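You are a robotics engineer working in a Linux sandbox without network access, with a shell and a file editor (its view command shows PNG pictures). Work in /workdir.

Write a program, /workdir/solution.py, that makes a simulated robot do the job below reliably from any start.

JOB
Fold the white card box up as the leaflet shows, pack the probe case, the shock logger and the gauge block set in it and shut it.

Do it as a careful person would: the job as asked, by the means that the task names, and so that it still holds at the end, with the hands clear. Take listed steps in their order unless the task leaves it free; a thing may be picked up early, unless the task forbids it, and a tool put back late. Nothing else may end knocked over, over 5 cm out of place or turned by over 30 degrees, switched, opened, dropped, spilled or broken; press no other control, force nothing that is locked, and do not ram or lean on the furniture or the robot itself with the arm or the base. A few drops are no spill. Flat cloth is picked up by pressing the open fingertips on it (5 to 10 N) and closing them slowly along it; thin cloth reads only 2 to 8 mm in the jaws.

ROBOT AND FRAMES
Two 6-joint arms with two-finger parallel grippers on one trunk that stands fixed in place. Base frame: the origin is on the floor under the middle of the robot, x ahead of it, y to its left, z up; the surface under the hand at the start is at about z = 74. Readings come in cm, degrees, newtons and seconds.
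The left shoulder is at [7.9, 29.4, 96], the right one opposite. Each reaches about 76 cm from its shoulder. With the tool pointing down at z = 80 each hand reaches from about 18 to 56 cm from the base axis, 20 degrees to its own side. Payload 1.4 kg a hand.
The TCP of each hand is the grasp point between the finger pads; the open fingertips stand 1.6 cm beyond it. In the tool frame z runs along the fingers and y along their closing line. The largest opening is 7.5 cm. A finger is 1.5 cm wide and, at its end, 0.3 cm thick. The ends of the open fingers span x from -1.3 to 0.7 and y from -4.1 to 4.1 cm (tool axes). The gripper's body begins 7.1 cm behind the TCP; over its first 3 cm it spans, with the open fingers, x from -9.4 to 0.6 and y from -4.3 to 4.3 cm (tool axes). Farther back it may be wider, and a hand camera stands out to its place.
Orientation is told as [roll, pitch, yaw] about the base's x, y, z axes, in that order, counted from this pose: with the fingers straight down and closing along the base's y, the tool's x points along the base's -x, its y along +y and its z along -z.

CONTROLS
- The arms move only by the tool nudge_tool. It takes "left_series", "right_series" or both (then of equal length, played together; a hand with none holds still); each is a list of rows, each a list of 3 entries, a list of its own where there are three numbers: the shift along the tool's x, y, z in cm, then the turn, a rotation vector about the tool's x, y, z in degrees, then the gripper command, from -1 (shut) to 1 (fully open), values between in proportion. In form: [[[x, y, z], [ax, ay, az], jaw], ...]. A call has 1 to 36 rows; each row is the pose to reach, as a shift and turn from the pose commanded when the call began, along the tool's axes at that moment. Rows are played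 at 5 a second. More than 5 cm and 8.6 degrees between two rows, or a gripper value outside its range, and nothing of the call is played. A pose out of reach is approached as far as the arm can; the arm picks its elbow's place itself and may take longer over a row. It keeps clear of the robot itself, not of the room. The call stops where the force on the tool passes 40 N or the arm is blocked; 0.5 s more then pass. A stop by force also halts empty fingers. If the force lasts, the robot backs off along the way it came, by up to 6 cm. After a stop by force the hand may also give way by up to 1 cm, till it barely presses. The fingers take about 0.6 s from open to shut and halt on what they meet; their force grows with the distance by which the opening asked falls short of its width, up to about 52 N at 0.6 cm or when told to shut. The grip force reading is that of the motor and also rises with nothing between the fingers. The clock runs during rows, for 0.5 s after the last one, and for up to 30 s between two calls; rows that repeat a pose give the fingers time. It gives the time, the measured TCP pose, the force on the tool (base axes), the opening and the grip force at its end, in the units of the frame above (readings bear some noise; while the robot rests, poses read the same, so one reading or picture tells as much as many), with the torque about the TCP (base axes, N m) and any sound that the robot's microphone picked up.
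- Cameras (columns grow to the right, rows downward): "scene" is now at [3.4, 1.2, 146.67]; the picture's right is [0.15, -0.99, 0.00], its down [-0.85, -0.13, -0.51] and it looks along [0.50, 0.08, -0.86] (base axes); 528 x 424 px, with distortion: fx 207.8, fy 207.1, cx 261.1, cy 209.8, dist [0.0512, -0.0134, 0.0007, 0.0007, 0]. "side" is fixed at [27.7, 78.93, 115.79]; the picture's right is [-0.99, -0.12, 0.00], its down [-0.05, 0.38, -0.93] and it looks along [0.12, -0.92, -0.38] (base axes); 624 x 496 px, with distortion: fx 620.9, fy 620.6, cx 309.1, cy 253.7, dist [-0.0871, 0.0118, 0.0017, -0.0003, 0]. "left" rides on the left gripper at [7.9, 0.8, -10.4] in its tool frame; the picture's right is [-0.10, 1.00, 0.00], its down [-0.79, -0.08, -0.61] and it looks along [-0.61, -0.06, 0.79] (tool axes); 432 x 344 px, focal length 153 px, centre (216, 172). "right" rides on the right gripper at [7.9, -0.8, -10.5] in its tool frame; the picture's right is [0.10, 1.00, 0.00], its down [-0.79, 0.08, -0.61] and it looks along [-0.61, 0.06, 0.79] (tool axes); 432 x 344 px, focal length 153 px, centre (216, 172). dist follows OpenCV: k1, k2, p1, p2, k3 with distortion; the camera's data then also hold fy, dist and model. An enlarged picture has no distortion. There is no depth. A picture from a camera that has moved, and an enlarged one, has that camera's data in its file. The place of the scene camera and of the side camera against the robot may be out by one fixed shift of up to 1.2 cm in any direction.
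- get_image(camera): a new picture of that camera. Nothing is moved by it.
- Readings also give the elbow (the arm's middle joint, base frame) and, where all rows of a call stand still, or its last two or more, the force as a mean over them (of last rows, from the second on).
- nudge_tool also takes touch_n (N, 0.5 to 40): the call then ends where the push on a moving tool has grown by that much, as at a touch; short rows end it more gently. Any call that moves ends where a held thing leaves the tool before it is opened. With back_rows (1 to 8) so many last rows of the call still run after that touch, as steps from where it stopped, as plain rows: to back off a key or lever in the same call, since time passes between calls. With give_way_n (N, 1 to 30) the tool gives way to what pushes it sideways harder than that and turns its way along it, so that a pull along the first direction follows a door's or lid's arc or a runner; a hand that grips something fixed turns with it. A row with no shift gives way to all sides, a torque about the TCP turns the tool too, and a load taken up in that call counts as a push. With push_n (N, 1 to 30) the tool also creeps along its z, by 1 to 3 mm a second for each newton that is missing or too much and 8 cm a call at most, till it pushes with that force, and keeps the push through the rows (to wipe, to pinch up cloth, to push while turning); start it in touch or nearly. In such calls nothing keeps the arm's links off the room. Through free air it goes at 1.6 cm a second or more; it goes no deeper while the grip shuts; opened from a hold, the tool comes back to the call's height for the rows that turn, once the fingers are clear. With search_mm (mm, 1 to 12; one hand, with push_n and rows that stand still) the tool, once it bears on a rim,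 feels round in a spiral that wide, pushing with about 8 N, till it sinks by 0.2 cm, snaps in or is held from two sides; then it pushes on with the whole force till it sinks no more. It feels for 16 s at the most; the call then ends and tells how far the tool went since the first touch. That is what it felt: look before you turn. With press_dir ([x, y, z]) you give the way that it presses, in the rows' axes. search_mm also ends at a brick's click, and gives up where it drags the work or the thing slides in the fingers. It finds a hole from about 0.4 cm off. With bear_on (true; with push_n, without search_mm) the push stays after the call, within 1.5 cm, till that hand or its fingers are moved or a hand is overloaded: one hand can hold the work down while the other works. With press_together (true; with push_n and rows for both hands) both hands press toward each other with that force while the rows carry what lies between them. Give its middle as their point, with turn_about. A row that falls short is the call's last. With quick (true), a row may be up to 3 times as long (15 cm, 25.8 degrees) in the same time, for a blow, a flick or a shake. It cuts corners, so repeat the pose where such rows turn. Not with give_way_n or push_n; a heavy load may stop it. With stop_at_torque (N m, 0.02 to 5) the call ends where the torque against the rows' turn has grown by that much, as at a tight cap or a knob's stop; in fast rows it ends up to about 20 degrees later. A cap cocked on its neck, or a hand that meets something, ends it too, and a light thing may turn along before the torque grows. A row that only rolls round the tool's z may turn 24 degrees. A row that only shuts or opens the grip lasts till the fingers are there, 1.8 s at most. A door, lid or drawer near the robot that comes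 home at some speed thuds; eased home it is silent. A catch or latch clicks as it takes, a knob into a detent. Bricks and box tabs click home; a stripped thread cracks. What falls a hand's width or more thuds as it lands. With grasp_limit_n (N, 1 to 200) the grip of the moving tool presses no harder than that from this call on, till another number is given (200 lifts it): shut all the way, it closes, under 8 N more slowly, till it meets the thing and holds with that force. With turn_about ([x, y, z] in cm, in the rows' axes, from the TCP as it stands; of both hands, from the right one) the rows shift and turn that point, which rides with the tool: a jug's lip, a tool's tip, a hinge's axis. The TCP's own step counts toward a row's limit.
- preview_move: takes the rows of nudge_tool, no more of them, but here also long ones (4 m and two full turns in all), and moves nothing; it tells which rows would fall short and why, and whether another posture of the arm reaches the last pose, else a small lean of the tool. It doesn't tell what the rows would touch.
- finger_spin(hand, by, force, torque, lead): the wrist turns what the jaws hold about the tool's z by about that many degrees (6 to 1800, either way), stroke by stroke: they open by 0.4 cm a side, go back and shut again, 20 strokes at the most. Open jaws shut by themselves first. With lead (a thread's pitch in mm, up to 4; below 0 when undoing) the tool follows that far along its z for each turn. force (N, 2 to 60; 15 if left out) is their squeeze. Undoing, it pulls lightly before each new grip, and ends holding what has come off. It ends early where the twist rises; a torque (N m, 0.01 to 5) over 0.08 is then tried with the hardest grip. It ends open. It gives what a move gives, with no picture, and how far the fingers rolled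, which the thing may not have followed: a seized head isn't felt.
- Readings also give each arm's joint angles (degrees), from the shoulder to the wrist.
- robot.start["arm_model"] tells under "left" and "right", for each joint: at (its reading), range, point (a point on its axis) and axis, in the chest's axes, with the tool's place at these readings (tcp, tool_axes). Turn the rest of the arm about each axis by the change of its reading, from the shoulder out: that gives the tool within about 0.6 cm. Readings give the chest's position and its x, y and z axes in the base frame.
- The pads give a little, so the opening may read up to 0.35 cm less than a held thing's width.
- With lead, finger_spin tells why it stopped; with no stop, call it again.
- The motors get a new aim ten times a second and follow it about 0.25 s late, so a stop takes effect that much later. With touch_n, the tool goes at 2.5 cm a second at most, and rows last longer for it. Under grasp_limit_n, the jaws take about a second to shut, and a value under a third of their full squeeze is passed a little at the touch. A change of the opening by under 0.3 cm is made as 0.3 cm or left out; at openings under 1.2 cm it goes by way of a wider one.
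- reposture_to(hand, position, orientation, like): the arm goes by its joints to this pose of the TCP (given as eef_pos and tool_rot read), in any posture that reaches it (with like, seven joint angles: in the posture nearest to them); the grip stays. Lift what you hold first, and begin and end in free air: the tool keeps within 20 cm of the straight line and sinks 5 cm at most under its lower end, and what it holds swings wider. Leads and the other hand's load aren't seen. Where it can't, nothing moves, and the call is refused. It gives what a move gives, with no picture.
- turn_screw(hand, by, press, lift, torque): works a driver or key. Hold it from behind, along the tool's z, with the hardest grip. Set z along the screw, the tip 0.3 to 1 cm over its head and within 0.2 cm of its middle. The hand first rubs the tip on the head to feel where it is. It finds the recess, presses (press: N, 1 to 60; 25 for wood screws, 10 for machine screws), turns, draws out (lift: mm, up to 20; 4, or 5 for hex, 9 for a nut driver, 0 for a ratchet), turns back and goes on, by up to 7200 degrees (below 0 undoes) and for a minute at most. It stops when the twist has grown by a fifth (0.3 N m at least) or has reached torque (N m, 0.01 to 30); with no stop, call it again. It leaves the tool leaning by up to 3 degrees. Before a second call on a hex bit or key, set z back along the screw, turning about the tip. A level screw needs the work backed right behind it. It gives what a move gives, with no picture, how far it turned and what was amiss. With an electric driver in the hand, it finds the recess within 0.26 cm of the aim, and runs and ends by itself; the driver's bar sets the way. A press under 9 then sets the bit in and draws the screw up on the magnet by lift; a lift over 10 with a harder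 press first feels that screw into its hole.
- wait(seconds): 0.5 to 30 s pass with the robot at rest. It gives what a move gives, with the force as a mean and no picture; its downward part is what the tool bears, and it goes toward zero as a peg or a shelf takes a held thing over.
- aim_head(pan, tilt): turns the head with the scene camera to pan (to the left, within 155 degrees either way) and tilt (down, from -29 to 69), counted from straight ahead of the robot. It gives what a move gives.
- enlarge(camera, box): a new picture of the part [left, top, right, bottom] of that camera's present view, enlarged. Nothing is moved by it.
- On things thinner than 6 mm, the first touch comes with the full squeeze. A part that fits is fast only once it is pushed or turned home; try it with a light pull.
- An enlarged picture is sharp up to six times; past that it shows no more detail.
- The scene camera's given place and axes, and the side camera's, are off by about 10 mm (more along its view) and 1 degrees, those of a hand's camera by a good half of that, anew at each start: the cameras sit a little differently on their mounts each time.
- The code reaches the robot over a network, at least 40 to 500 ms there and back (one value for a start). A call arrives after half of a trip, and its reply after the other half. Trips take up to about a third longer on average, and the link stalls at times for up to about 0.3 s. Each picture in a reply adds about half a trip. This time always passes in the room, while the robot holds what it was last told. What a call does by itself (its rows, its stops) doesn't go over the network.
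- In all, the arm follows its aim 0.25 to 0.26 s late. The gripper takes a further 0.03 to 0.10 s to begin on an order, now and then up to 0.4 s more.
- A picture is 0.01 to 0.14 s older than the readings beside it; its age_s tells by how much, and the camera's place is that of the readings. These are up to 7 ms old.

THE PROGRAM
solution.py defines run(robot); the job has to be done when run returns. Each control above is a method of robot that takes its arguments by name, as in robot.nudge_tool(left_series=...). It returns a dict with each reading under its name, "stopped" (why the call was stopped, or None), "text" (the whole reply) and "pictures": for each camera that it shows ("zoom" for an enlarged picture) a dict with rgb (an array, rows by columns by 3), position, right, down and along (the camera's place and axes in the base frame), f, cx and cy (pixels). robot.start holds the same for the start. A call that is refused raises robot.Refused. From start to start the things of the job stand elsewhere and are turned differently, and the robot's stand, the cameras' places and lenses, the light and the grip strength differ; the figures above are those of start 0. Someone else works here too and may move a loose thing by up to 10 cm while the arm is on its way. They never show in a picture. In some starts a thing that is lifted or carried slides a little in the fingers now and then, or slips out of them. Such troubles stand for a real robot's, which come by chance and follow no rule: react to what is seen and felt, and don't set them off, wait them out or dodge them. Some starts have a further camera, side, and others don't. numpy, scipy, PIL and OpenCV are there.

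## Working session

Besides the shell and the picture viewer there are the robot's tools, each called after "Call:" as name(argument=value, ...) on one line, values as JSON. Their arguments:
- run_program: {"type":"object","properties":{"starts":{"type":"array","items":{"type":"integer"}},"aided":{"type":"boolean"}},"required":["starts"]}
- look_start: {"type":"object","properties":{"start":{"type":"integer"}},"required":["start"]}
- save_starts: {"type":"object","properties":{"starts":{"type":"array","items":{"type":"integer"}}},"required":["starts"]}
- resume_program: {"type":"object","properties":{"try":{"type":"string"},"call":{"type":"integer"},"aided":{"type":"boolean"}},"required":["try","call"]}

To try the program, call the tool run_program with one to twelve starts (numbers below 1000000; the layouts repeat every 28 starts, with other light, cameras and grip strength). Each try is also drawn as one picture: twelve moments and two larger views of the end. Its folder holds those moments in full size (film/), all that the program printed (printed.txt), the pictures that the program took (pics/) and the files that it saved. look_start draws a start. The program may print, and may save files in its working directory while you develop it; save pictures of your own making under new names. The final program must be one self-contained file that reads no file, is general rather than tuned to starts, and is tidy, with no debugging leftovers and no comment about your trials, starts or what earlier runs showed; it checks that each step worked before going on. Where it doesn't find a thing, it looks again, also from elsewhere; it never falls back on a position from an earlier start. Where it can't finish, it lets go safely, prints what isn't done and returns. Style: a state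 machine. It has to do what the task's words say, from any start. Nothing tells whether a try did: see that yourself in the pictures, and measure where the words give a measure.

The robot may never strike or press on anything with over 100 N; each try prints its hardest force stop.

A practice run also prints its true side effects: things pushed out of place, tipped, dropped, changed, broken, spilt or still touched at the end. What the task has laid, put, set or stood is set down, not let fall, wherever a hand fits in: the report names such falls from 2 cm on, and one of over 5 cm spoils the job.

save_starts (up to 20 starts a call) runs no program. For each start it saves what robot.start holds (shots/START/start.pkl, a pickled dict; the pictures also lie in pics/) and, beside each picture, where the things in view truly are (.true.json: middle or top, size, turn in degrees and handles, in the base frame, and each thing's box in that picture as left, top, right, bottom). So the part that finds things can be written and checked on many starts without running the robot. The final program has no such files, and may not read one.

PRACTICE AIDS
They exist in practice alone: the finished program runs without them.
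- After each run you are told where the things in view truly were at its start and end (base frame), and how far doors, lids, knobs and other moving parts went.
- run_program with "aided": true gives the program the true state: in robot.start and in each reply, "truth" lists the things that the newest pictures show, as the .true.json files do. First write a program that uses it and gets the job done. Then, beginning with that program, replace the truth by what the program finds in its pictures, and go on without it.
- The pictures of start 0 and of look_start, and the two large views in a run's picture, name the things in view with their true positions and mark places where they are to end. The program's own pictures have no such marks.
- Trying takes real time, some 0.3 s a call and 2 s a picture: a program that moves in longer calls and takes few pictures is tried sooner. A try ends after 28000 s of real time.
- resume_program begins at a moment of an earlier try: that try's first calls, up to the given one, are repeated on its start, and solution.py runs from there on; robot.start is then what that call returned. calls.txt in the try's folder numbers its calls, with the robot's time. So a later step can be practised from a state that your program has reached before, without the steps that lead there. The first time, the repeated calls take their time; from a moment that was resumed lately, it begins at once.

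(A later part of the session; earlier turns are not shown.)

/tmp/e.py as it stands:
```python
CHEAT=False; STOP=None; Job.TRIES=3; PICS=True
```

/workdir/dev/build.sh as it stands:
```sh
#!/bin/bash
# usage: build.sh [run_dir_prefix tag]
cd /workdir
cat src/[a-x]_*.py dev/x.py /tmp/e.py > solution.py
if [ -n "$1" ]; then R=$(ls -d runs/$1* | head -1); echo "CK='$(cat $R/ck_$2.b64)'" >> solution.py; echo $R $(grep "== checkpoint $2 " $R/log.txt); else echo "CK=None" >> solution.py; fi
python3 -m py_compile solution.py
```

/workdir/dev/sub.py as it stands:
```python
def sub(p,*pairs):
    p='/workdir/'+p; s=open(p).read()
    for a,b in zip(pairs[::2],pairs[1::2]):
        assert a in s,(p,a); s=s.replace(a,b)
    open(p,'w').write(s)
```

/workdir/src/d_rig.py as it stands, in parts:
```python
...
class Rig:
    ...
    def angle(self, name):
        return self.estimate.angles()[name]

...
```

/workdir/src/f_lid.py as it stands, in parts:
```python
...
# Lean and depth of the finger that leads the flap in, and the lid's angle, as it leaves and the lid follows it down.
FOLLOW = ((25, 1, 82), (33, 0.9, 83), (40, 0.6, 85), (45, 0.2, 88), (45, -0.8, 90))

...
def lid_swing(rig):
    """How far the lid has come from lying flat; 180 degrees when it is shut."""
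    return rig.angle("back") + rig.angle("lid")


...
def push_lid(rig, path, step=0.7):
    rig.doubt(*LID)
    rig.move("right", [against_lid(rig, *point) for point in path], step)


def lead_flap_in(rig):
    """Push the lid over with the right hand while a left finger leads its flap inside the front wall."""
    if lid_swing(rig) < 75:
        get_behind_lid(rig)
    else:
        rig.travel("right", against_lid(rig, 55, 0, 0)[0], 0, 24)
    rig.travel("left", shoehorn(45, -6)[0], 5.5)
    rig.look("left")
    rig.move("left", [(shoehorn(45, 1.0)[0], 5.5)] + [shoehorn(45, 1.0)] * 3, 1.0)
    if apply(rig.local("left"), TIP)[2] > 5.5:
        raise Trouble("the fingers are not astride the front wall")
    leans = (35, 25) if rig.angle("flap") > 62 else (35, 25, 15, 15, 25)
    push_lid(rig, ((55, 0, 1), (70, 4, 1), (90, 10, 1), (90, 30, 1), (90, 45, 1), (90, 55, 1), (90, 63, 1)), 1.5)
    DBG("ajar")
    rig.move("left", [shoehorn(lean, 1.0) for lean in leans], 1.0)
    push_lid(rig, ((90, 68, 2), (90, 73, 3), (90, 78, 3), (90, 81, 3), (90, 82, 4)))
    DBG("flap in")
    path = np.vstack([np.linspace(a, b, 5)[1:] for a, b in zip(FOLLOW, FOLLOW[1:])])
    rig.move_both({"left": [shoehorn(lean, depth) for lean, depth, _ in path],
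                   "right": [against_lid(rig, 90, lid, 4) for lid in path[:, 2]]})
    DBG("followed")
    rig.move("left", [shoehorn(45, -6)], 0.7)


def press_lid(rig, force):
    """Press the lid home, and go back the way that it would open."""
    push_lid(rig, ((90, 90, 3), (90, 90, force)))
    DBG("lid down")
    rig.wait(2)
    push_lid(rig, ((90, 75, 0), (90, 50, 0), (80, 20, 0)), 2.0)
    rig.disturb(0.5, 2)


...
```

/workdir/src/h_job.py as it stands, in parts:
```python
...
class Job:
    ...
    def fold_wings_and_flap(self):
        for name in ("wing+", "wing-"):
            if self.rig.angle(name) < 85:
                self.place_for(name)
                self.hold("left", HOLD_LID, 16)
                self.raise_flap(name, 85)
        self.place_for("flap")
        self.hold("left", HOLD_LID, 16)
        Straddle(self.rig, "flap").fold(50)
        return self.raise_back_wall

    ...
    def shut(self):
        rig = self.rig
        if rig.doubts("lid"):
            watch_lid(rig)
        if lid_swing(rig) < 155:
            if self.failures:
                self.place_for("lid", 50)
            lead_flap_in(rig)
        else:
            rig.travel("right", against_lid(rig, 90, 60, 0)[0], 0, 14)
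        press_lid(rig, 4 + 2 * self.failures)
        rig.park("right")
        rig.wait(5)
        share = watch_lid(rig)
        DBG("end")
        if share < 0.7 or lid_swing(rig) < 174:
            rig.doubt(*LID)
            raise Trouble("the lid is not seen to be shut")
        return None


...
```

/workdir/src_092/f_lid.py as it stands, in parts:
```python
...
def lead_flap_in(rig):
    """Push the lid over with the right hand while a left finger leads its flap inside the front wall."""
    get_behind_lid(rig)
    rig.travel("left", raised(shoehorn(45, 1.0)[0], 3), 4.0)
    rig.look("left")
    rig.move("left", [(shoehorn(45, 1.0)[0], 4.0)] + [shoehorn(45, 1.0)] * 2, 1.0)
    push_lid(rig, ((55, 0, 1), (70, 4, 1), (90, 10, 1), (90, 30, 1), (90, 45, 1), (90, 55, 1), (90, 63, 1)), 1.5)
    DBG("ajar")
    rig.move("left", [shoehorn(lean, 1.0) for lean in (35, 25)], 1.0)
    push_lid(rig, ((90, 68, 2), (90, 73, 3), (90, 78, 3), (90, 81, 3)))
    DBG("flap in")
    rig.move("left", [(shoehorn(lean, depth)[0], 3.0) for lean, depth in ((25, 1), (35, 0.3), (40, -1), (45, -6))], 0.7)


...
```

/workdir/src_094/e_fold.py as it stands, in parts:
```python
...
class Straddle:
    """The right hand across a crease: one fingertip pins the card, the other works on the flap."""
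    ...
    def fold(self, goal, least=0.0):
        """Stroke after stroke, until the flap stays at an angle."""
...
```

```bash
cd /workdir; for r in runs/095_*; do echo $r; grep -A60 "checkpoint shut" $r/log.txt | grep -E "ajar|flap in|followed|lid down|tell|told|TROUBLE|>>" | sed -E 's/F=[0-9].*B=/B=/; s/s\+=.*//; s/ g[0-9]+ / /g; s/\[[^]]*\] w/w/g' | cut -c1-170; done
```

```text
runs/095_start57
1180 #549 ajar: l [7.6 0.3 2.8] w2.9 F[0 0 1] r [ 0.5  1.5 10.8] w0.0 F[1 0 0]  B=90(42) L=58(5) fl=69 
1185 #552 flap in: l [7.8 0.4 3.4] w1.9 F[ 1  1 -1] r [1.7 1.6 7.2] w0.0 F[0 0 3]  B=90(42) L=79(5) fl=107(70) 
1189 #554 followed: l [8.4 0.5 2.9] w2.8 F[-2 -1 -4] r [1.4 1.6 6. ] w0.0 F[-2  3  6]  B=87(42) L=89(5) fl=106(70) 
1193 #557 lid down: l [11.9  0.2  7.4] w2.8 F[ 0 -1  0] r [1.3 1.7 5.2] w0.0 F[ 1 -2  2]  B=88(42) L=93(5) fl=86(70) 
1212 #567 tell [0.96 0.95]: l [15.6  0.4  9.1] w7.5 F[ 0  0 -1]  B=88?(42) L=93(5) fl=86(70) 
   told box 40.6 -12.1 y89 t0 (-0.1 -0.5 -1)| B=88? L=93 fl=86 
runs/095_start59
1207 #575 ajar: l [8.  0.2 2.6] w2.9 F[0 0 0] r [ 0.9  1.4 10.5] w0.0 F[-2  1  0]  B=90(41) L=62(5) fl=68 
1211 #578 flap in: l [8.1 0.3 3.2] w2.1 F[1 0 1] r [1.8 1.4 7.2] w0.0 F[-1 -1  2]  B=90(41) L=80(5) fl=108(70) 
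1215 #580 followed: l [8.8 0.5 2.9] w2.9 F[-3 -3 -4] r [1.6 1.4 5.9] w0.0 F[-1  1  5]  B=87(41) L=89(5) fl=109(70) 
1219 #583 lid down: l [12.   0.2  7.2] w2.9 F[-1 -1  0] r [1.5 1.5 5.2] w0.0 F[1 0 1]  B=88(41) L=93(5) fl=87(70) 
1238 #593 tell [0.93 0.95]: l [15.8  0.3  8.9] w7.5 F[ 0  0 -1]  B=88?(41) L=93(5) fl=87(70) 
   told box 41.1 -9.3 y88 t0 (+0.2 -0.6 -2)| B=88?(84) L=93(97) fl=87 
runs/095_start60
1242 #584 ajar: l [ 8.1 -0.1  2.7] w2.9 F[0 1 1] r [ 1.   1.2 10.5] w0.0 F[-1  5  2]  B=90(41) L=61(7) fl=63 
1247 #587 flap in: l [ 8.2 -0.1  3.5] w1.9 F[2 0 1] r [1.7 1.3 7. ] w0.0 F[-1  0  3]  B=88(41) L=83(7) fl=104(64) 
1251 #589 followed: l [ 8.7 -0.1  2.9] w2.8 F[-2 -1 -3] r [1.8 1.2 6.1] w0.0 F[-2  1  7]  B=87(41) L=89(7) fl=111(64) 
1254 #592 lid down: l [11.9 -0.4  7.3] w2.8 F[-1 -1  0] r [1.5 1.2 5.4] w0.0 F[1 0 0]  B=88(41) L=93(7) fl=86(64) 
1272 #601 tell [0.9  0.92]: l [15.8 -0.4  9.1] w7.5 F[ 0  0 -1]  B=88?(41) L=94(7) fl=86(64) 
   told box 40.5 -9.9 y91 t0 (-0.0 -0.2 -1)| B=88? L=94 fl=86 
runs/095_start61
1187 #547 ajar: l [ 8.5 -0.4  2.6] w2.9 F[1 1 1] r [ 1.3  0.7 10.7] w0.0 F[-1  0  2]  B=90(44) L=60(-1) fl=69 
1191 #550 flap in: l [ 8.6 -0.5  3.2] w1.9 F[2 0 0] r [2.4 0.9 7.3] w0.0 F[-1  1  3]  B=90(44) L=79(-1) fl=108(70) 
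1195 #552 followed: l [ 9.  -0.3  2.7] w2.8 F[-2 -2 -3] r [2.2 0.9 6. ] w0.0 F[-1  1  6]  B=87(44) L=89(-1) fl=114(70) 
1199 #555 lid down: l [12.1 -0.7  7.2] w2.8 F[-1 -1 -1] r [1.8 1.2 5.2] w0.0 F[ 1 -1  2]  B=88(44) L=94(-1) fl=86(70) 
1219 #565 tell [0.93 0.94]: l [16.  -1.   8.7] w7.5 F[ 0  0 -1]  B=88?(44) L=94(-1) fl=86(70) 
   told box 40.5 -10.3 y89 t0 (+0.9 +0.3 -1)| B=88? L=94 fl=86 
runs/095_start62
1269 #561 ajar: l [ 8.4 -0.3  2.6] w2.9 F[1 1 0] r [ 1.   0.7 10.3] w0.0 F[-1 -1  2]  B=90(42) L=62(8) fl=66 
1274 #564 flap in: l [ 8.6 -0.4  3.2] w2.1 F[3 1 0] r [1.8 0.7 6.9] w0.0 F[-1  2  5]  B=89(42) L=82(8) fl=107(66) 
1279 #566 followed: l [ 9.1 -0.2  2.6] w3.0 F[-2 -2 -3] r [1.7 0.7 5.8] w0.0 F[-2  2  4]  B=87(42) L=90(8) fl=112(66) 
1283 #569 lid down: l [12.1 -0.5  7.3] w3.0 F[ 0 -1  0] r [1.5 0.9 5. ] w0.0 F[ 1 -1  2]  B=88(42) L=94(8) fl=85(66) 
1303 #579 tell [0.84 0.85]: l [15.8 -0.5  9. ] w7.5 F[ 0  0 -1]  B=88?(42) L=95(8) fl=85(66) 
   told box 41.5 -10.3 y92 t0 (+0.8 +0.1 -1)| B=88? L=95(98) fl=85 
runs/095_start63
1191 #588 ajar: l [8.2 1.3 2.6] w2.8 F[0 0 0] r [ 0.9  2.3 10.4] w0.0 F[-2  0  1]  B=91(43) L=61(6) fl=66 
1195 #591 flap in: l [8.4 1.3 3.2] w2.1 F[2 0 0] r [1.6 2.4 7.3] w0.0 F[-1  0  3]  B=90(43) L=80(6) fl=106(67) 
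1199 #593 followed: l [8.9 1.4 2.6] w2.9 F[-1 -1 -4] r [1.5 2.4 6. ] w0.0 F[-3  1  8]  B=87(43) L=89(6) fl=111(67) 
1202 #596 lid down: l [12.   0.9  7.1] w3.0 F[-1 -1 -1] r [1.4 2.6 5.2] w0.0 F[ 0 -1  1]  B=88(43) L=94(6) fl=86(67) 
1221 #606 tell [0.9  0.93]: l [15.8  1.   9. ] w7.5 F[ 0  0 -1]  B=88?(43) L=94(6) fl=86(67) 
   told box 42.8 -9.7 y92 t0 (-1.1 +0.1 +0)| B=88? L=94 fl=86 
runs/095_start65
1236 #552 ajar: l [9.1 0.4 2.6] w2.8 F[0 0 1] r [ 1.8  1.3 10.5] w0.0 F[-2  2 -1]  B=90(43) L=62(7) fl=71 
1241 #555 flap in: l [9.3 0.5 3.3] w1.9 F[1 0 0] r [2.9 1.4 6.9] w0.0 F[-2 -1  3]  B=90(43) L=83(7) fl=108(72) 
1245 #557 followed: l [9.6 0.6 2.7] w2.8 F[-4 -3 -4] r [2.8 1.3 6.1] w0.0 F[-1  3  7]  B=87(43) L=90(7) fl=117(72) 
1249 #560 lid down: l [12.8  0.4  7.4] w2.8 F[-1  0 -2] r [2.5 1.5 5.3] w0.0 F[0 0 1]  B=88(43) L=94(7) fl=86(72) 
1268 #569 tell [0.96 0.97]: l [16.6  0.5  9.1] w7.5 F[ 0  0 -1]  B=88?(43) L=94(7) fl=86(72) 
   told box 40.5 -10.8 y89 t0 (-0.4 +0.8 +1)| B=88? L=94 fl=86 
runs/095_start66
1106 #543 ajar: l [ 7.7 -0.5  2.4] w2.9 F[0 0 0] r [ 0.5  0.8 10.4] w0.0 F[-2  1 -2]  B=90(42) L=62(5) fl=67 
1110 #546 flap in: l [ 7.9 -0.5  3.2] w2.1 F[2 1 0] r [1.3 0.8 7.1] w0.0 F[-1 -1  4]  B=90(42) L=81(5) fl=107(68) 
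1114 #548 followed: l [ 8.1 -0.5  2.8] w2.7 F[-2 -3 -3] r [1.1 0.7 6. ] w0.0 F[-1  3  7]  B=87(42) L=89(5) fl=114(68) 
1117 #551 lid down: l [11.2 -1.   7.3] w2.7 F[ 0  0 -1] r [0.8 0.9 5.4] w0.0 F[ 1 -1  3]  B=88(42) L=93(5) fl=87(68) 
1136 #561 tell [0.97 0.97]: l [15.  -1.1  8.8] w7.5 F[ 0  0 -1]  B=88?(42) L=93(5) fl=87(68) 
   told box 40.0 -9.2 y92 t0 (+0.4 -0.4 -1)| B=88? L=93 fl=87 
runs/095_start69
1121 #539 ajar: l [8.1 0.8 2.6] w2.9 F[0 0 0] r [ 0.8  1.8 10.5] w0.0 F[-3  3  2]  B=90(42) L=61(9) fl=71 
1126 #542 flap in: l [8.2 0.8 3.3] w1.9 F[1 0 0] r [1.9 1.9 7. ] w0.0 F[-1  0  2]  B=90(42) L=82(9) fl=108(72) 
1130 #544 followed: l [8.7 0.9 2.8] w2.8 F[-2 -1 -4] r [1.7 1.9 6. ] w0.0 F[-3  1  6]  B=87(42) L=90(9) fl=113(72) 
1133 #547 lid down: l [11.7  0.5  7.3] w2.8 F[-1 -1 -1] r [1.5 1.9 5.2] w0.0 F[ 0 -1  3]  B=88(42) L=94(9) fl=86(72) 
1151 #556 tell [0.91 0.91]: l [15.6  0.6  9.1] w7.5 F[ 0  0 -1]  B=88?(42) L=94(9) fl=86(72) 
   told box 40.9 -10.6 y90 t0 (-0.3 -0.3 +0)| B=88? L=94 fl=86 
runs/095_start70
1202 #551 ajar: l [ 5.7 -0.8  2.5] w2.9 F[1 1 1] r [-1.4  0.9 10.7] w0.0 F[-2  1  1]  B=90(41) L=59(-1) fl=71 
1207 #554 flap in: l [ 5.6 -0.9  3.3] w2.0 F[ 1 -1 -1] r [-0.3  0.9  7.6] w0.0 F[-3  2  8]  B=90(41) L=77(-1) fl=106(72) 
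1211 #556 followed: l [ 6.2 -0.5  2.7] w2.9 F[-2 -3 -3] r [-0.5  1.   6.1] w0.0 F[-2  3  6]  B=87(41) L=89(-1) fl=107(72) 
1215 #559 lid down: l [ 9.3 -1.3  7.2] w2.9 F[0 1 0] r [-0.9  1.   5.2] w0.0 F[0 0 3]  B=88(41) L=94(-1) fl=85(72) 
1235 #569 tell [0.96 0.96]: l [13.1 -1.7  8.9] w7.5 F[ 0  0 -1]  B=88?(41) L=94(-1) fl=85(72) 
   told box 40.4 -9.8 y94 t0 (+0.4 -2.6 -5)| B=88? L=94 fl=85 
runs/095_start74
1073 #506 ajar: l [8.2 0.2 2.5] w2.9 F[1 1 1] r [ 1.1  1.1 10.6] w0.0 F[-1 -1  1]  B=90(42) L=59(8) fl=52 
1079 #509 flap in: l [8.1 0.6 2.8] w1.9 F[ 7 -3  0] r [ 0.1  1.1 10.8] w0.0 F[-14   7  23]  B=83(42) L=63(8) fl=68(53) 
1083 #511 followed: l [8.5 0.9 2.6] w3.0 F[ 0 -1 -2] r [1.6 1.1 6.7] w0.0 F[ 0 -1  4]  B=87(42) L=84(8) fl=-42(53) 
1087 #514 lid down: l [11.8  0.6  6.5] w3.0 F[ 0  0 -2] r [1.3 1.3 6.3] w0.0 F[ 1 -1  4]  B=87(42) L=86(8) fl=-31(53) 
1106 #524 tell [0.6  0.65 0.64]: l [15.2 -0.1  8.9] w7.5 F[ 0  0 -1]  B=87?(42) L=51(8) fl=-6(53) 
   told box 41.3 -10.1 y95 t0 (+0.4 -0.1 -1)| B=87?(81) L=51 fl=-6(62) 
1106 #526 TROUBLE the lid is not seen to be shut: l [15.2 -0.1  8.9] w7.5 F[ 0  0 -1]  B=87?(81) L=51 fl=-6(62) 
1134 #538 tell [0.55 0.68 0.69]: l [17.  -0.2  9.3] w7.5 F[-1 -1  0]  B=87?(81) L=51 fl=-6(62) 
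   told box 41.3 -10.1 y95 t0 (+1.1 +0.1 -1)| B=87?(58) L=51(27) fl=-6(65) 
1159 #546 ajar: l [ 7.8 -0.3  2. ] w2.9 F[ 4 -1  2] r [-3.4 -0.7 13.7] w0.0 F[-9 -2  7]  B=67(58) L=59(27) fl=-6(65) 
   >> #547 stopped in row 6 (left hand): the held thing left the tool; the commanded pose is now the measured one
1164 #550 flap in: l [ 8.2 -0.2  3.2] w1.9 F[ 1 -1 -1] r [1.9 0.9 7.5] w0.0 F[-1  0  5]  B=86(58) L=81(27) fl=-60(65) 
1168 #552 followed: l [ 9.  -0.2  3.1] w2.8 F[-1  1 -2] r [2.1 1.  5.6] w0.0 F[-2  2  4]  B=87(58) L=90(27) fl=-54(65) 
1172 #555 lid down: l [12.6 -0.7  7.2] w2.8 F[-1 -1  0] r [1.8 1.2 5.2] w0.0 F[0 0 5]  B=88(58) L=92(27) fl=-9(65) 
1190 #564 tell [0.61 0.65 0.63]: l [16.4 -0.9  9. ] w7.5 F[0 0 0]  B=86?(58) L=82?(27) fl=-3(65) 
   told box 42.0 -9.3 y98 t0 (+0.8 +0.0 -1)| B=86?(77) L=82?(45) fl=-3(60) 
1190 #566 TROUBLE the lid is not seen to be shut: l [16.4 -0.9  9. ] w7.5 F[0 0 0]  B=86?(77) L=82?(45) fl=-3(60) 
1218 #577 tell [0.55 0.65 0.61]: l [17.4 -0.1  9.2] w7.5 F[-1 -1  0]  B=86?(77) L=54?(45) fl=-3(60) 
   told box 42.0 -9.3 y98 t0 (+0.6 +0.2 +0)| B=86?(47) L=54? fl=-3(58) 
1242 #585 ajar: l [7.9 0.3 1.9] w2.9 F[ 6 -1  4] r [-3.8  0.7 13.5] w0.0 F[-9 -2  7]  B=49? L=60(55) fl=-3(58) 
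1248 #588 flap in: l [7.8 0.5 2.3] w2.0 F[5 1 4] r [-3.1  0.3 11.4] w0.0 F[-9  3 16]  B=77(47) L=57 fl=-3(58) 
1252 #590 followed: l [7.8 0.5 2. ] w2.8 F[ 3 -1  2] r [-1.7  0.3 10.5] w0.0 F[-7  2 18]  B=84(47) L=58(55) fl=-3(58) 
1256 #593 lid down: l [10.2 -0.3  6.3] w2.8 F[ 0  0 -2] r [-0.7  0.8  6. ] w0.0 F[0 0 7]  B=87(47) L=86(55) fl=-47(58) 
1275 #602 tell [0.62 0.65 0.64]: l [13.6 -1.2  9.2] w7.5 F[ 0  0 -1]  B=87?(47) L=56 fl=-9(58) 
   told box 42.3 -5.7 y105 t0 (+0.6 +0.0 -1)| B=87?(79) L=56(50) fl=-9(61) 
1275 #604 TROUBLE the lid is not seen to be shut: l [13.6 -1.2  9.2] w7.5 F[ 0  0 -1]  B=87?(79) L=56(50) fl=-9(61) 
runs/095_start83
1116 #519 ajar: l [9.2 0.2 2.4] w2.9 F[2 1 2] r [ 2.2  0.9 10.7] w0.0 F[-2  0  1]  B=90(41) L=59(8) fl=70 
1121 #522 flap in: l [9.5 0.3 3.2] w2.1 F[ 1  1 -1] r [3.3 1.1 7.3] w0.0 F[-1  0  3]  B=90(41) L=78(8) fl=108(71) 
1125 #524 followed: l [10.   0.3  3. ] w3.0 F[-2  0 -1] r [3.2 1.1 6. ] w0.0 F[-2  1  5]  B=88(41) L=88(8) fl=114(71) 
1128 #527 lid down: l [13.5 -0.   7.1] w3.0 F[ 0 -1  0] r [3.4 1.1 6. ] w0.0 F[-1  0  6]  B=90(41) L=86(8) fl=116(71) 
1148 #537 tell [0.91 0.91]: l [17.4  0.4  8.8] w7.5 F[ 0  0 -1]  B=87?(41) L=88(8) fl=90(71) 
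   told box 40.3 -13.7 y89 t0 (+0.5 +1.1 +2)| B=87? L=88 fl=90(87) 
```

```bash
cd /workdir && for r in runs/09[1-5]_*; do echo -n "$r: "; sed -n '/place flap/,/checkpoint raise_back_wall/p' $r/log.txt | grep " look r" | grep -oE " fl=[-0-9]+\??(\([-0-9]+\))?" | uniq | tr '\n' ' '; echo -n " | ajar "; grep -m1 " ajar" $r/log.txt | grep -oE " fl=[-0-9]+" ; done; sed -n '/place flap/,/checkpoint raise_back_wall/p' runs/095_start74/log.txt | sed -E 's/F=[0-9].*fl=/fl=/' | cut -c1-200;  for r in runs/09[4-5]_*; do echo -n "$r: "; grep " look r" $r/log.txt | grep -oE " w\+=[-0-9]+\??(\([-0-9]+\))?" | sed 's/[(?].*//' | uniq | head -6| tr '\n' ' '; echo; done
```

```text
runs/091_start32:  fl=16(12)  fl=33(26)  fl=71(67)  | ajar  fl=63
runs/091_start36:  | ajar runs/091_start47:  fl=17(9)  fl=17(10)  fl=35  fl=72  | ajar runs/091_start52:  | ajar runs/092_start34:  fl=15  fl=31  fl=66  | ajar  fl=62
runs/092_start36:  fl=17  fl=34  fl=44  fl=75  | ajar  fl=72
runs/092_start39:  fl=17  fl=24  fl=36  fl=71  | ajar  fl=68
runs/092_start52:  fl=17(7)  fl=17(10)  fl=34(31)  fl=34  fl=66  | ajar runs/093_start49:  fl=12(5)  fl=12(6)  fl=29  fl=67  | ajar  fl=65
runs/093_start50:  fl=15  fl=33  fl=73  | ajar  fl=71
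runs/093_start51:  fl=14(8)  fl=14(7)  fl=32  fl=72  | ajar  fl=70
runs/093_start54:  fl=15(12)  fl=15  fl=32  fl=71  | ajar  fl=69
runs/094_start30:  fl=14(9)  fl=14(8)  fl=30  fl=74  | ajar  fl=72
runs/094_start35:  fl=7(1)  fl=7(3)  fl=16(12)  fl=16  fl=30  fl=67  | ajar  fl=65
runs/094_start42:  fl=15(9)  fl=15  fl=32(29)  fl=32  fl=68  | ajar  fl=66
runs/094_start43:  fl=15(9)  fl=15(12)  fl=33  fl=73  | ajar  fl=72
runs/094_start45:  fl=16  fl=34  fl=73  | ajar  fl=72
runs/094_start48:  fl=13  fl=31  fl=67  | ajar  fl=65
runs/094_start53:  fl=13(7)  fl=13(9)  fl=32  fl=70  | ajar  fl=69
runs/094_start55:  fl=16(9)  fl=16(10)  fl=33  fl=68  | ajar  fl=67
runs/095_start57:  fl=13  fl=31  fl=72  | ajar  fl=69
runs/095_start59:  fl=13(7)  fl=13(6)  fl=30  fl=30(27)  fl=71  | ajar  fl=68
runs/095_start60:  fl=15  fl=33  fl=66  | ajar  fl=63
runs/095_start61:  fl=14  fl=30  fl=41  fl=71  | ajar  fl=69
runs/095_start62:  fl=12(7)  fl=12(8)  fl=30(26)  fl=30(27)  fl=68  | ajar  fl=66
runs/095_start63:  fl=12  fl=30  fl=67  | ajar  fl=66
runs/095_start65:  fl=13(4)  fl=13(5)  fl=21(16)  fl=35  fl=72  | ajar  fl=71
runs/095_start66:  fl=16  fl=35  fl=69  | ajar  fl=67
runs/095_start69:  fl=16(7)  fl=16(9)  fl=32  fl=44  fl=72  | ajar  fl=71
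runs/095_start70:  fl=16  fl=33  fl=73  | ajar  fl=71
runs/095_start74:  fl=16(12)  fl=16  fl=33  fl=53  | ajar  fl=52
runs/095_start83:  fl=15(9)  fl=33  fl=71  | ajar  fl=70
809 #366 place flap: [ 40.3 -14.2  90.1] 2.8 -> [ 40. -12.  90.] 0.5
814 #368 look r m0.86 box 39.8 -14.0 y90 t0 (+0.5 -0.1 +0)| F=90 T=82 I=97(94) s+=89 fe+=90 be+=91? w+=94 s-=90 fe-=90 be-=90 w-=96?
816 #370 look r m0.90 box 39.8 -14.0 y90 t0 (+0.6 +0.0 +0)| F=90 T=82 I=97 s+=89 fe+=90 be+=91? w+=94 s-=90 fe-=90 be-=90 w-=96?
829 #375 look r m0.89 box 39.8 -14.0 y90 t0 (+0.7 +0.1 +0)| fl=16(12) s+=89 fe+=90 be+=91? w+=94 s-=90 fe-=90 be-=90 w-=96?
832 #377 look r m0.89 box 39.8 -14.0 y90 t0 (+0.7 +0.2 +0)| fl=16 s+=89 fe+=90 be+=91? w+=94 s-=90 fe-=90 be-=90 w-=96?
845 #382 look r m0.90 box 39.7 -14.0 y90 t0 (+0.9 +0.2 -1)| fl=33 s+=89 fe+=90 be+=91? w+=94 s-=90 fe-=90 be-=90 w-=96?
847 #384 look r m0.90 box 39.7 -14.0 y90 t0 (+0.9 +0.2 -1)| fl=33 s+=89 fe+=90 be+=91? w+=94 s-=90 fe-=90 be-=90 w-=96?
865 #390 look r m0.89 box 39.7 -14.0 y90 t0 (+0.9 +0.2 -1)| fl=53 s+=89 fe+=90 be+=91? w+=94 s-=90 fe-=90 be-=90 w-=96?
== checkpoint raise_back_wall call 390 t 865 real 1399
runs/094_start30:  w+=18  w+=34  w+=73  w+=100 
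runs/094_start35:  w+=3  w+=16  w+=23  w+=67  w+=93 
runs/094_start42:  w+=10  w+=16  w+=31  w+=72  w+=94  w+=93 
runs/094_start43:  w+=14  w+=31  w+=46  w+=67  w+=93 
runs/094_start45:  w+=18  w+=34  w+=41  w+=74  w+=97 
runs/094_start48:  w+=14  w+=30  w+=67  w+=93 
runs/094_start53:  w+=15  w+=33  w+=70  w+=93 
runs/094_start55:  w+=18  w+=34  w+=65  w+=93  w+=92 
runs/095_start57:  w+=17  w+=33  w+=46  w+=72  w+=92 
runs/095_start59:  w+=16  w+=30  w+=66  w+=92  w+=91 
runs/095_start60:  w+=17  w+=26  w+=30  w+=55  w+=87 
runs/095_start61:  w+=18  w+=34  w+=44  w+=72  w+=96 
runs/095_start62:  w+=3  w+=8  w+=20  w+=33  w+=59  w+=88 
runs/095_start63:  w+=6  w+=20  w+=30  w+=58  w+=92 
runs/095_start65:  w+=10  w+=20  w+=24  w+=28  w+=57  w+=86 
runs/095_start66:  w+=18  w+=33  w+=39  w+=71  w+=94 
runs/095_start69:  w+=14  w+=30  w+=36  w+=71  w+=96  w+=95 
runs/095_start70:  w+=15  w+=32  w+=58  w+=89 
runs/095_start74:  w+=17  w+=16  w+=34  w+=69  w+=95  w+=94 
runs/095_start83:  w+=19  w+=34  w+=72  w+=95 
```

```bash
cd /workdir && grep -B12 -A10 "TROUBLE the left hand was held" runs/095_start70/log.txt | sed -E 's/\| .*//' | cut -c1-250; grep -h ">>" runs/095_*/log.txt | sed -E 's/#[0-9]+//; s/[0-9.]+/N/g' | cut -c1-130 | sort | uniq -c | sort -rn | head -20
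```

```text
284 #130 look r m0.91 box 39.6 -14.5 y91 t0 (-0.4 -1.3 -2)
== checkpoint fold_front_ears call 131 t 288 real 502
288 #131 place front ear+: [ 39.2 -15.8  88.8] 6.0 -> [ 41. -16.  87.] 3.5
295 #133 lag [-0.   0.8 -0.6  0.6 -0.3 -0.3]
297 #135 look r m0.86 box 39.6 -14.6 y91 t0 (-0.4 -1.1 -2)
299 #137 look r m0.72 box 39.6 -14.6 y91 t0 (-0.4 -1.1 -2)
307 #140 look l m0.75 box 39.6 -14.5 y91 t0 (-0.3 -1.4 -3)
319 #143 front ear+: l [2.5 6.9 1.4] [2.5 6.9 1.4] w0.0 g45 F[3 1 1] r [-6.8  3.7  0.6] [-7.1 -2.3  0.5] w6.0 g0 F[-1  0 17]  s+=86 fe+=149(-16) be+=-13 s-=89 fe-=-27 be-=-27
336 #146 look l m0.91 box 39.6 -14.5 y91 t0 (-0.3 -1.7 -3)
336 #146 place front ear-: [ 39.3 -16.2  88. ] 3.3 -> [ 36. -15.  84.] 1.5
   >> #147 left hand out of reach, approached as far as the arm can: row 9 (row 9: the arm can't take that pose from this posture; short by 0.3 cm and 0.0 degrees)
   >> #148 stopped in row 3 (left hand): the arm was blocked; the commanded pose is now the measured one
343 #150 TROUBLE the left hand was held up on its way: l [  7.7 -13.4   6.9] [  7.7 -13.4   6.9] w0.0 g45 F[-2 -3 -1] r [-6.9  3.6  0.5] [-7.2 -2.4  0.5] w6.0 g0 F[-2  3 18]  s+=85 fe+=89(97) be+=-13 s-=89 fe-=-27 be-=-27
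348 #152 lag [ 0.1  7.1 -9.9  6.3  0.1  0.1]
355 #157 survey [ 40.8  -16.    90.98] 0.83
360 #158 lag [-0.6 -0.7 -0.1  0.6 -1.1 -0.6]
361 #160 look r m0.95 box 39.9 -14.4 y91 t0 (-0.3 -1.2 -3)
== again fold_front_ears
361 #160 place front ear-: [ 39.6 -15.6  88.3] 2.9 -> [ 36. -16.  84.] 2.1
366 #162 look r m0.87 box 39.9 -14.4 y91 t0 (-0.3 -1.3 -3)
368 #164 look r m0.69 box 39.9 -14.4 y91 t0 (-0.3 -1.3 -3)
377 #166 lag [ 0.2 -3.   2.  -1.9 -0.1 -0.1]
381 #170 look l m0.69 twice box 39.9 -14.4 y91 t0 (+0.1 -1.8 -4)
     28    >>  stopped in row N (right hand): the held thing left the tool; the commanded pose is now the measured one
     24    >>  stopped in row N (right hand): the arm was blocked (hand on something outside); the commanded pose is now the measured one
     16    >>  stopped in row N (left hand): the held thing left the tool; the commanded pose is now the measured one
     12    >>  heard: click, click
     11    >>  stopped in row N (right hand): the arm was blocked; the commanded pose is now the measured one
      7    >>  stopped in row N (right hand): the force on the tool passed its limit at N N (the readings are from after the stop); the co
      2    >>  stopped in row N (left hand): the force on the tool passed its limit at N N (the readings are from after the stop); the com
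      2    >>  left hand out of reach, approached as far as the arm can: row N (row N: joint N at its end (N is at the shoulder); short by
      1    >>  stopped in row N (left hand): the arm was blocked; the commanded pose is now the measured one
      1    >>  left hand out of reach, approached as far as the arm can: row N (row N: the arm can't take that pose from this posture; sho
```

```bash
cd /workdir && export OMP_NUM_THREADS=1 OPENBLAS_NUM_THREADS=1 && python3 - <<'E'
exec(open('/workdir/dev/sub.py').read())
sub('src/f_lid.py','FOLLOW = ((25, 1, 82), (33, 0.9, 83), (40, 0.6, 85), (45, 0.2, 88), (45, -0.8, 90))','FOLLOW = ((25, 1, 82), (33, 0.9, 83), (40, 0.6, 85), (45, 0.2, 86), (45, -0.8, 86))',
'''    leans = (35, 25) if rig.angle("flap") > 62 else (35, 25, 15, 15, 25)
''','','for lean in leans], 1.0)','for lean in (35, 25)], 1.0)',
'''    """Press the lid home, and go back the way that it would open."""
    push_lid(rig, ((90, 90, 3), (90, 90, force)))
''','''    """Press the lid home, easing off once to free a flap that has caught, and go back the way that it would open."""
    push_lid(rig, ((90, 90, 3), (90, 85, 0), (90, 80, 0), (90, 80, 0), (90, 90, 3), (90, 90, force)))
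''')
sub('src/h_job.py','Straddle(self.rig, "flap").fold(50)','Straddle(self.rig, "flap").fold(63)','lid_swing(rig) < 174','lid_swing(rig) < 177')
E
for r in runs/095_*; do echo -n "$r: "; grep -E "berth|put:" $r/log.txt | sed -E 's/.*berth/b/; s/.*put:.*w([0-9.]+) g.*F\[.*/put \1/' | tr '\n' ' '; grep -c "look" $r/log.txt; done; for r in runs/095_*; do echo -n "$r: "; grep "look" $r/log.txt | grep -oE " m[0-9.]+" | sort | head -4 | tr '\n' ' '; grep -c again $r/log.txt; done
```

```text
runs/095_start57: put 3.3 b 0.97 0.00 put 4.2 b 0.82 0.00 put 4.6 b 0.98 0.00 107
runs/095_start59: put 3.4 b 0.90 0.00 put 4.1 b 0.85 0.00 put 4.5 b 0.97 0.00 113
runs/095_start60: put 3.4 b 0.85 0.00 put 4.1 b 0.79 0.00 put 4.6 b 0.86 0.00 122
runs/095_start61: put 3.4 b 0.93 0.00 put 4.1 b 0.86 0.00 put 4.6 b 1.02 0.00 103
runs/095_start62: put 3.4 b 0.97 0.00 put 4.1 b 0.85 0.00 put 4.5 b 1.04 0.00 115
runs/095_start63: put 3.3 b 0.89 0.00 put 4.1 b 0.83 0.00 put 4.5 b 0.96 0.00 117
runs/095_start65: put 3.4 b 0.82 0.00 put 4.1 b 0.81 0.00 put 4.6 b 0.94 0.00 113
runs/095_start66: put 3.4 b 0.80 0.00 put 4.1 b 0.81 0.00 put 4.5 b 0.95 0.00 105
runs/095_start69: put 3.4 b 0.86 0.00 put 4.1 b 0.83 0.00 put 4.6 b 0.98 0.00 103
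runs/095_start70: put 3.4 b 0.84 0.00 put 4.2 b 0.78 0.00 put 4.5 b 0.77 0.00 105
runs/095_start74: put 3.4 b 0.80 0.00 put 4.1 b 0.83 0.00 put 4.6 b 0.90 0.00 102
runs/095_start83: put 3.3 b 0.88 0.00 put 4.1 b 0.87 0.00 put 4.5 b 1.03 0.00 99
runs/095_start57:  m0.66  m0.67  m0.67  m0.68 2
runs/095_start59:  m0.65  m0.65  m0.66  m0.66 2
runs/095_start60:  m0.68  m0.68  m0.69  m0.69 2
runs/095_start61:  m0.68  m0.69  m0.71  m0.71 2
runs/095_start62:  m0.66  m0.68  m0.70  m0.75 2
runs/095_start63:  m0.69  m0.71  m0.72  m0.72 2
runs/095_start65:  m0.57  m0.60  m0.76  m0.79 2
runs/095_start66:  m0.61  m0.64  m0.72  m0.72 2
runs/095_start69:  m0.65  m0.67  m0.68  m0.69 2
runs/095_start70:  m0.67  m0.69  m0.69  m0.69 3
runs/095_start74:  m0.55  m0.62  m0.66  m0.72 5
runs/095_start83:  m0.71  m0.75  m0.77  m0.78 2
```

View /workdir/runs/095_start83/film.png

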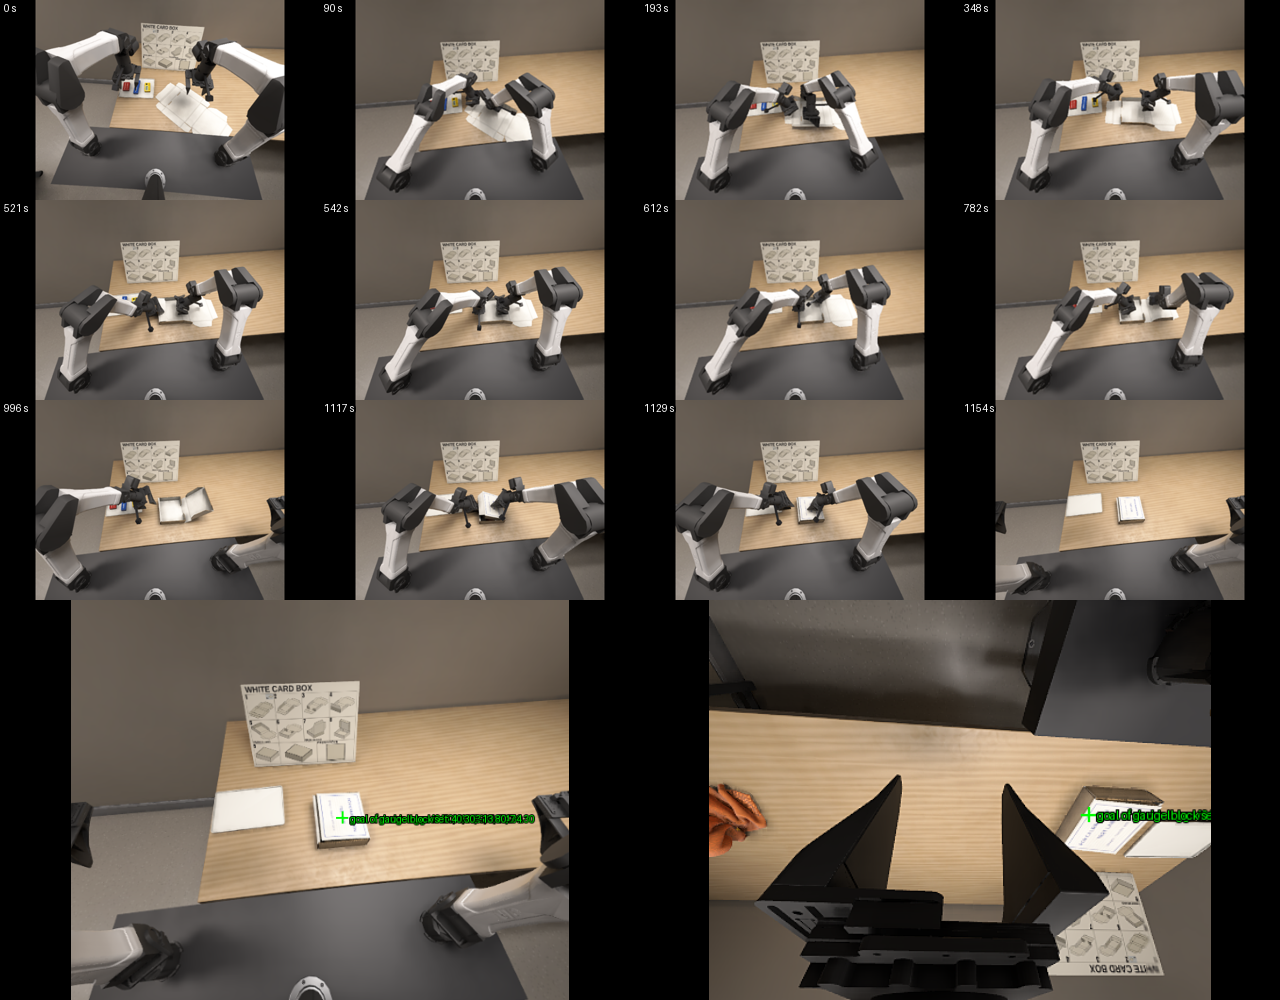

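```bash
cd /workdir && dev/build.sh
```

```text
(no output)
```

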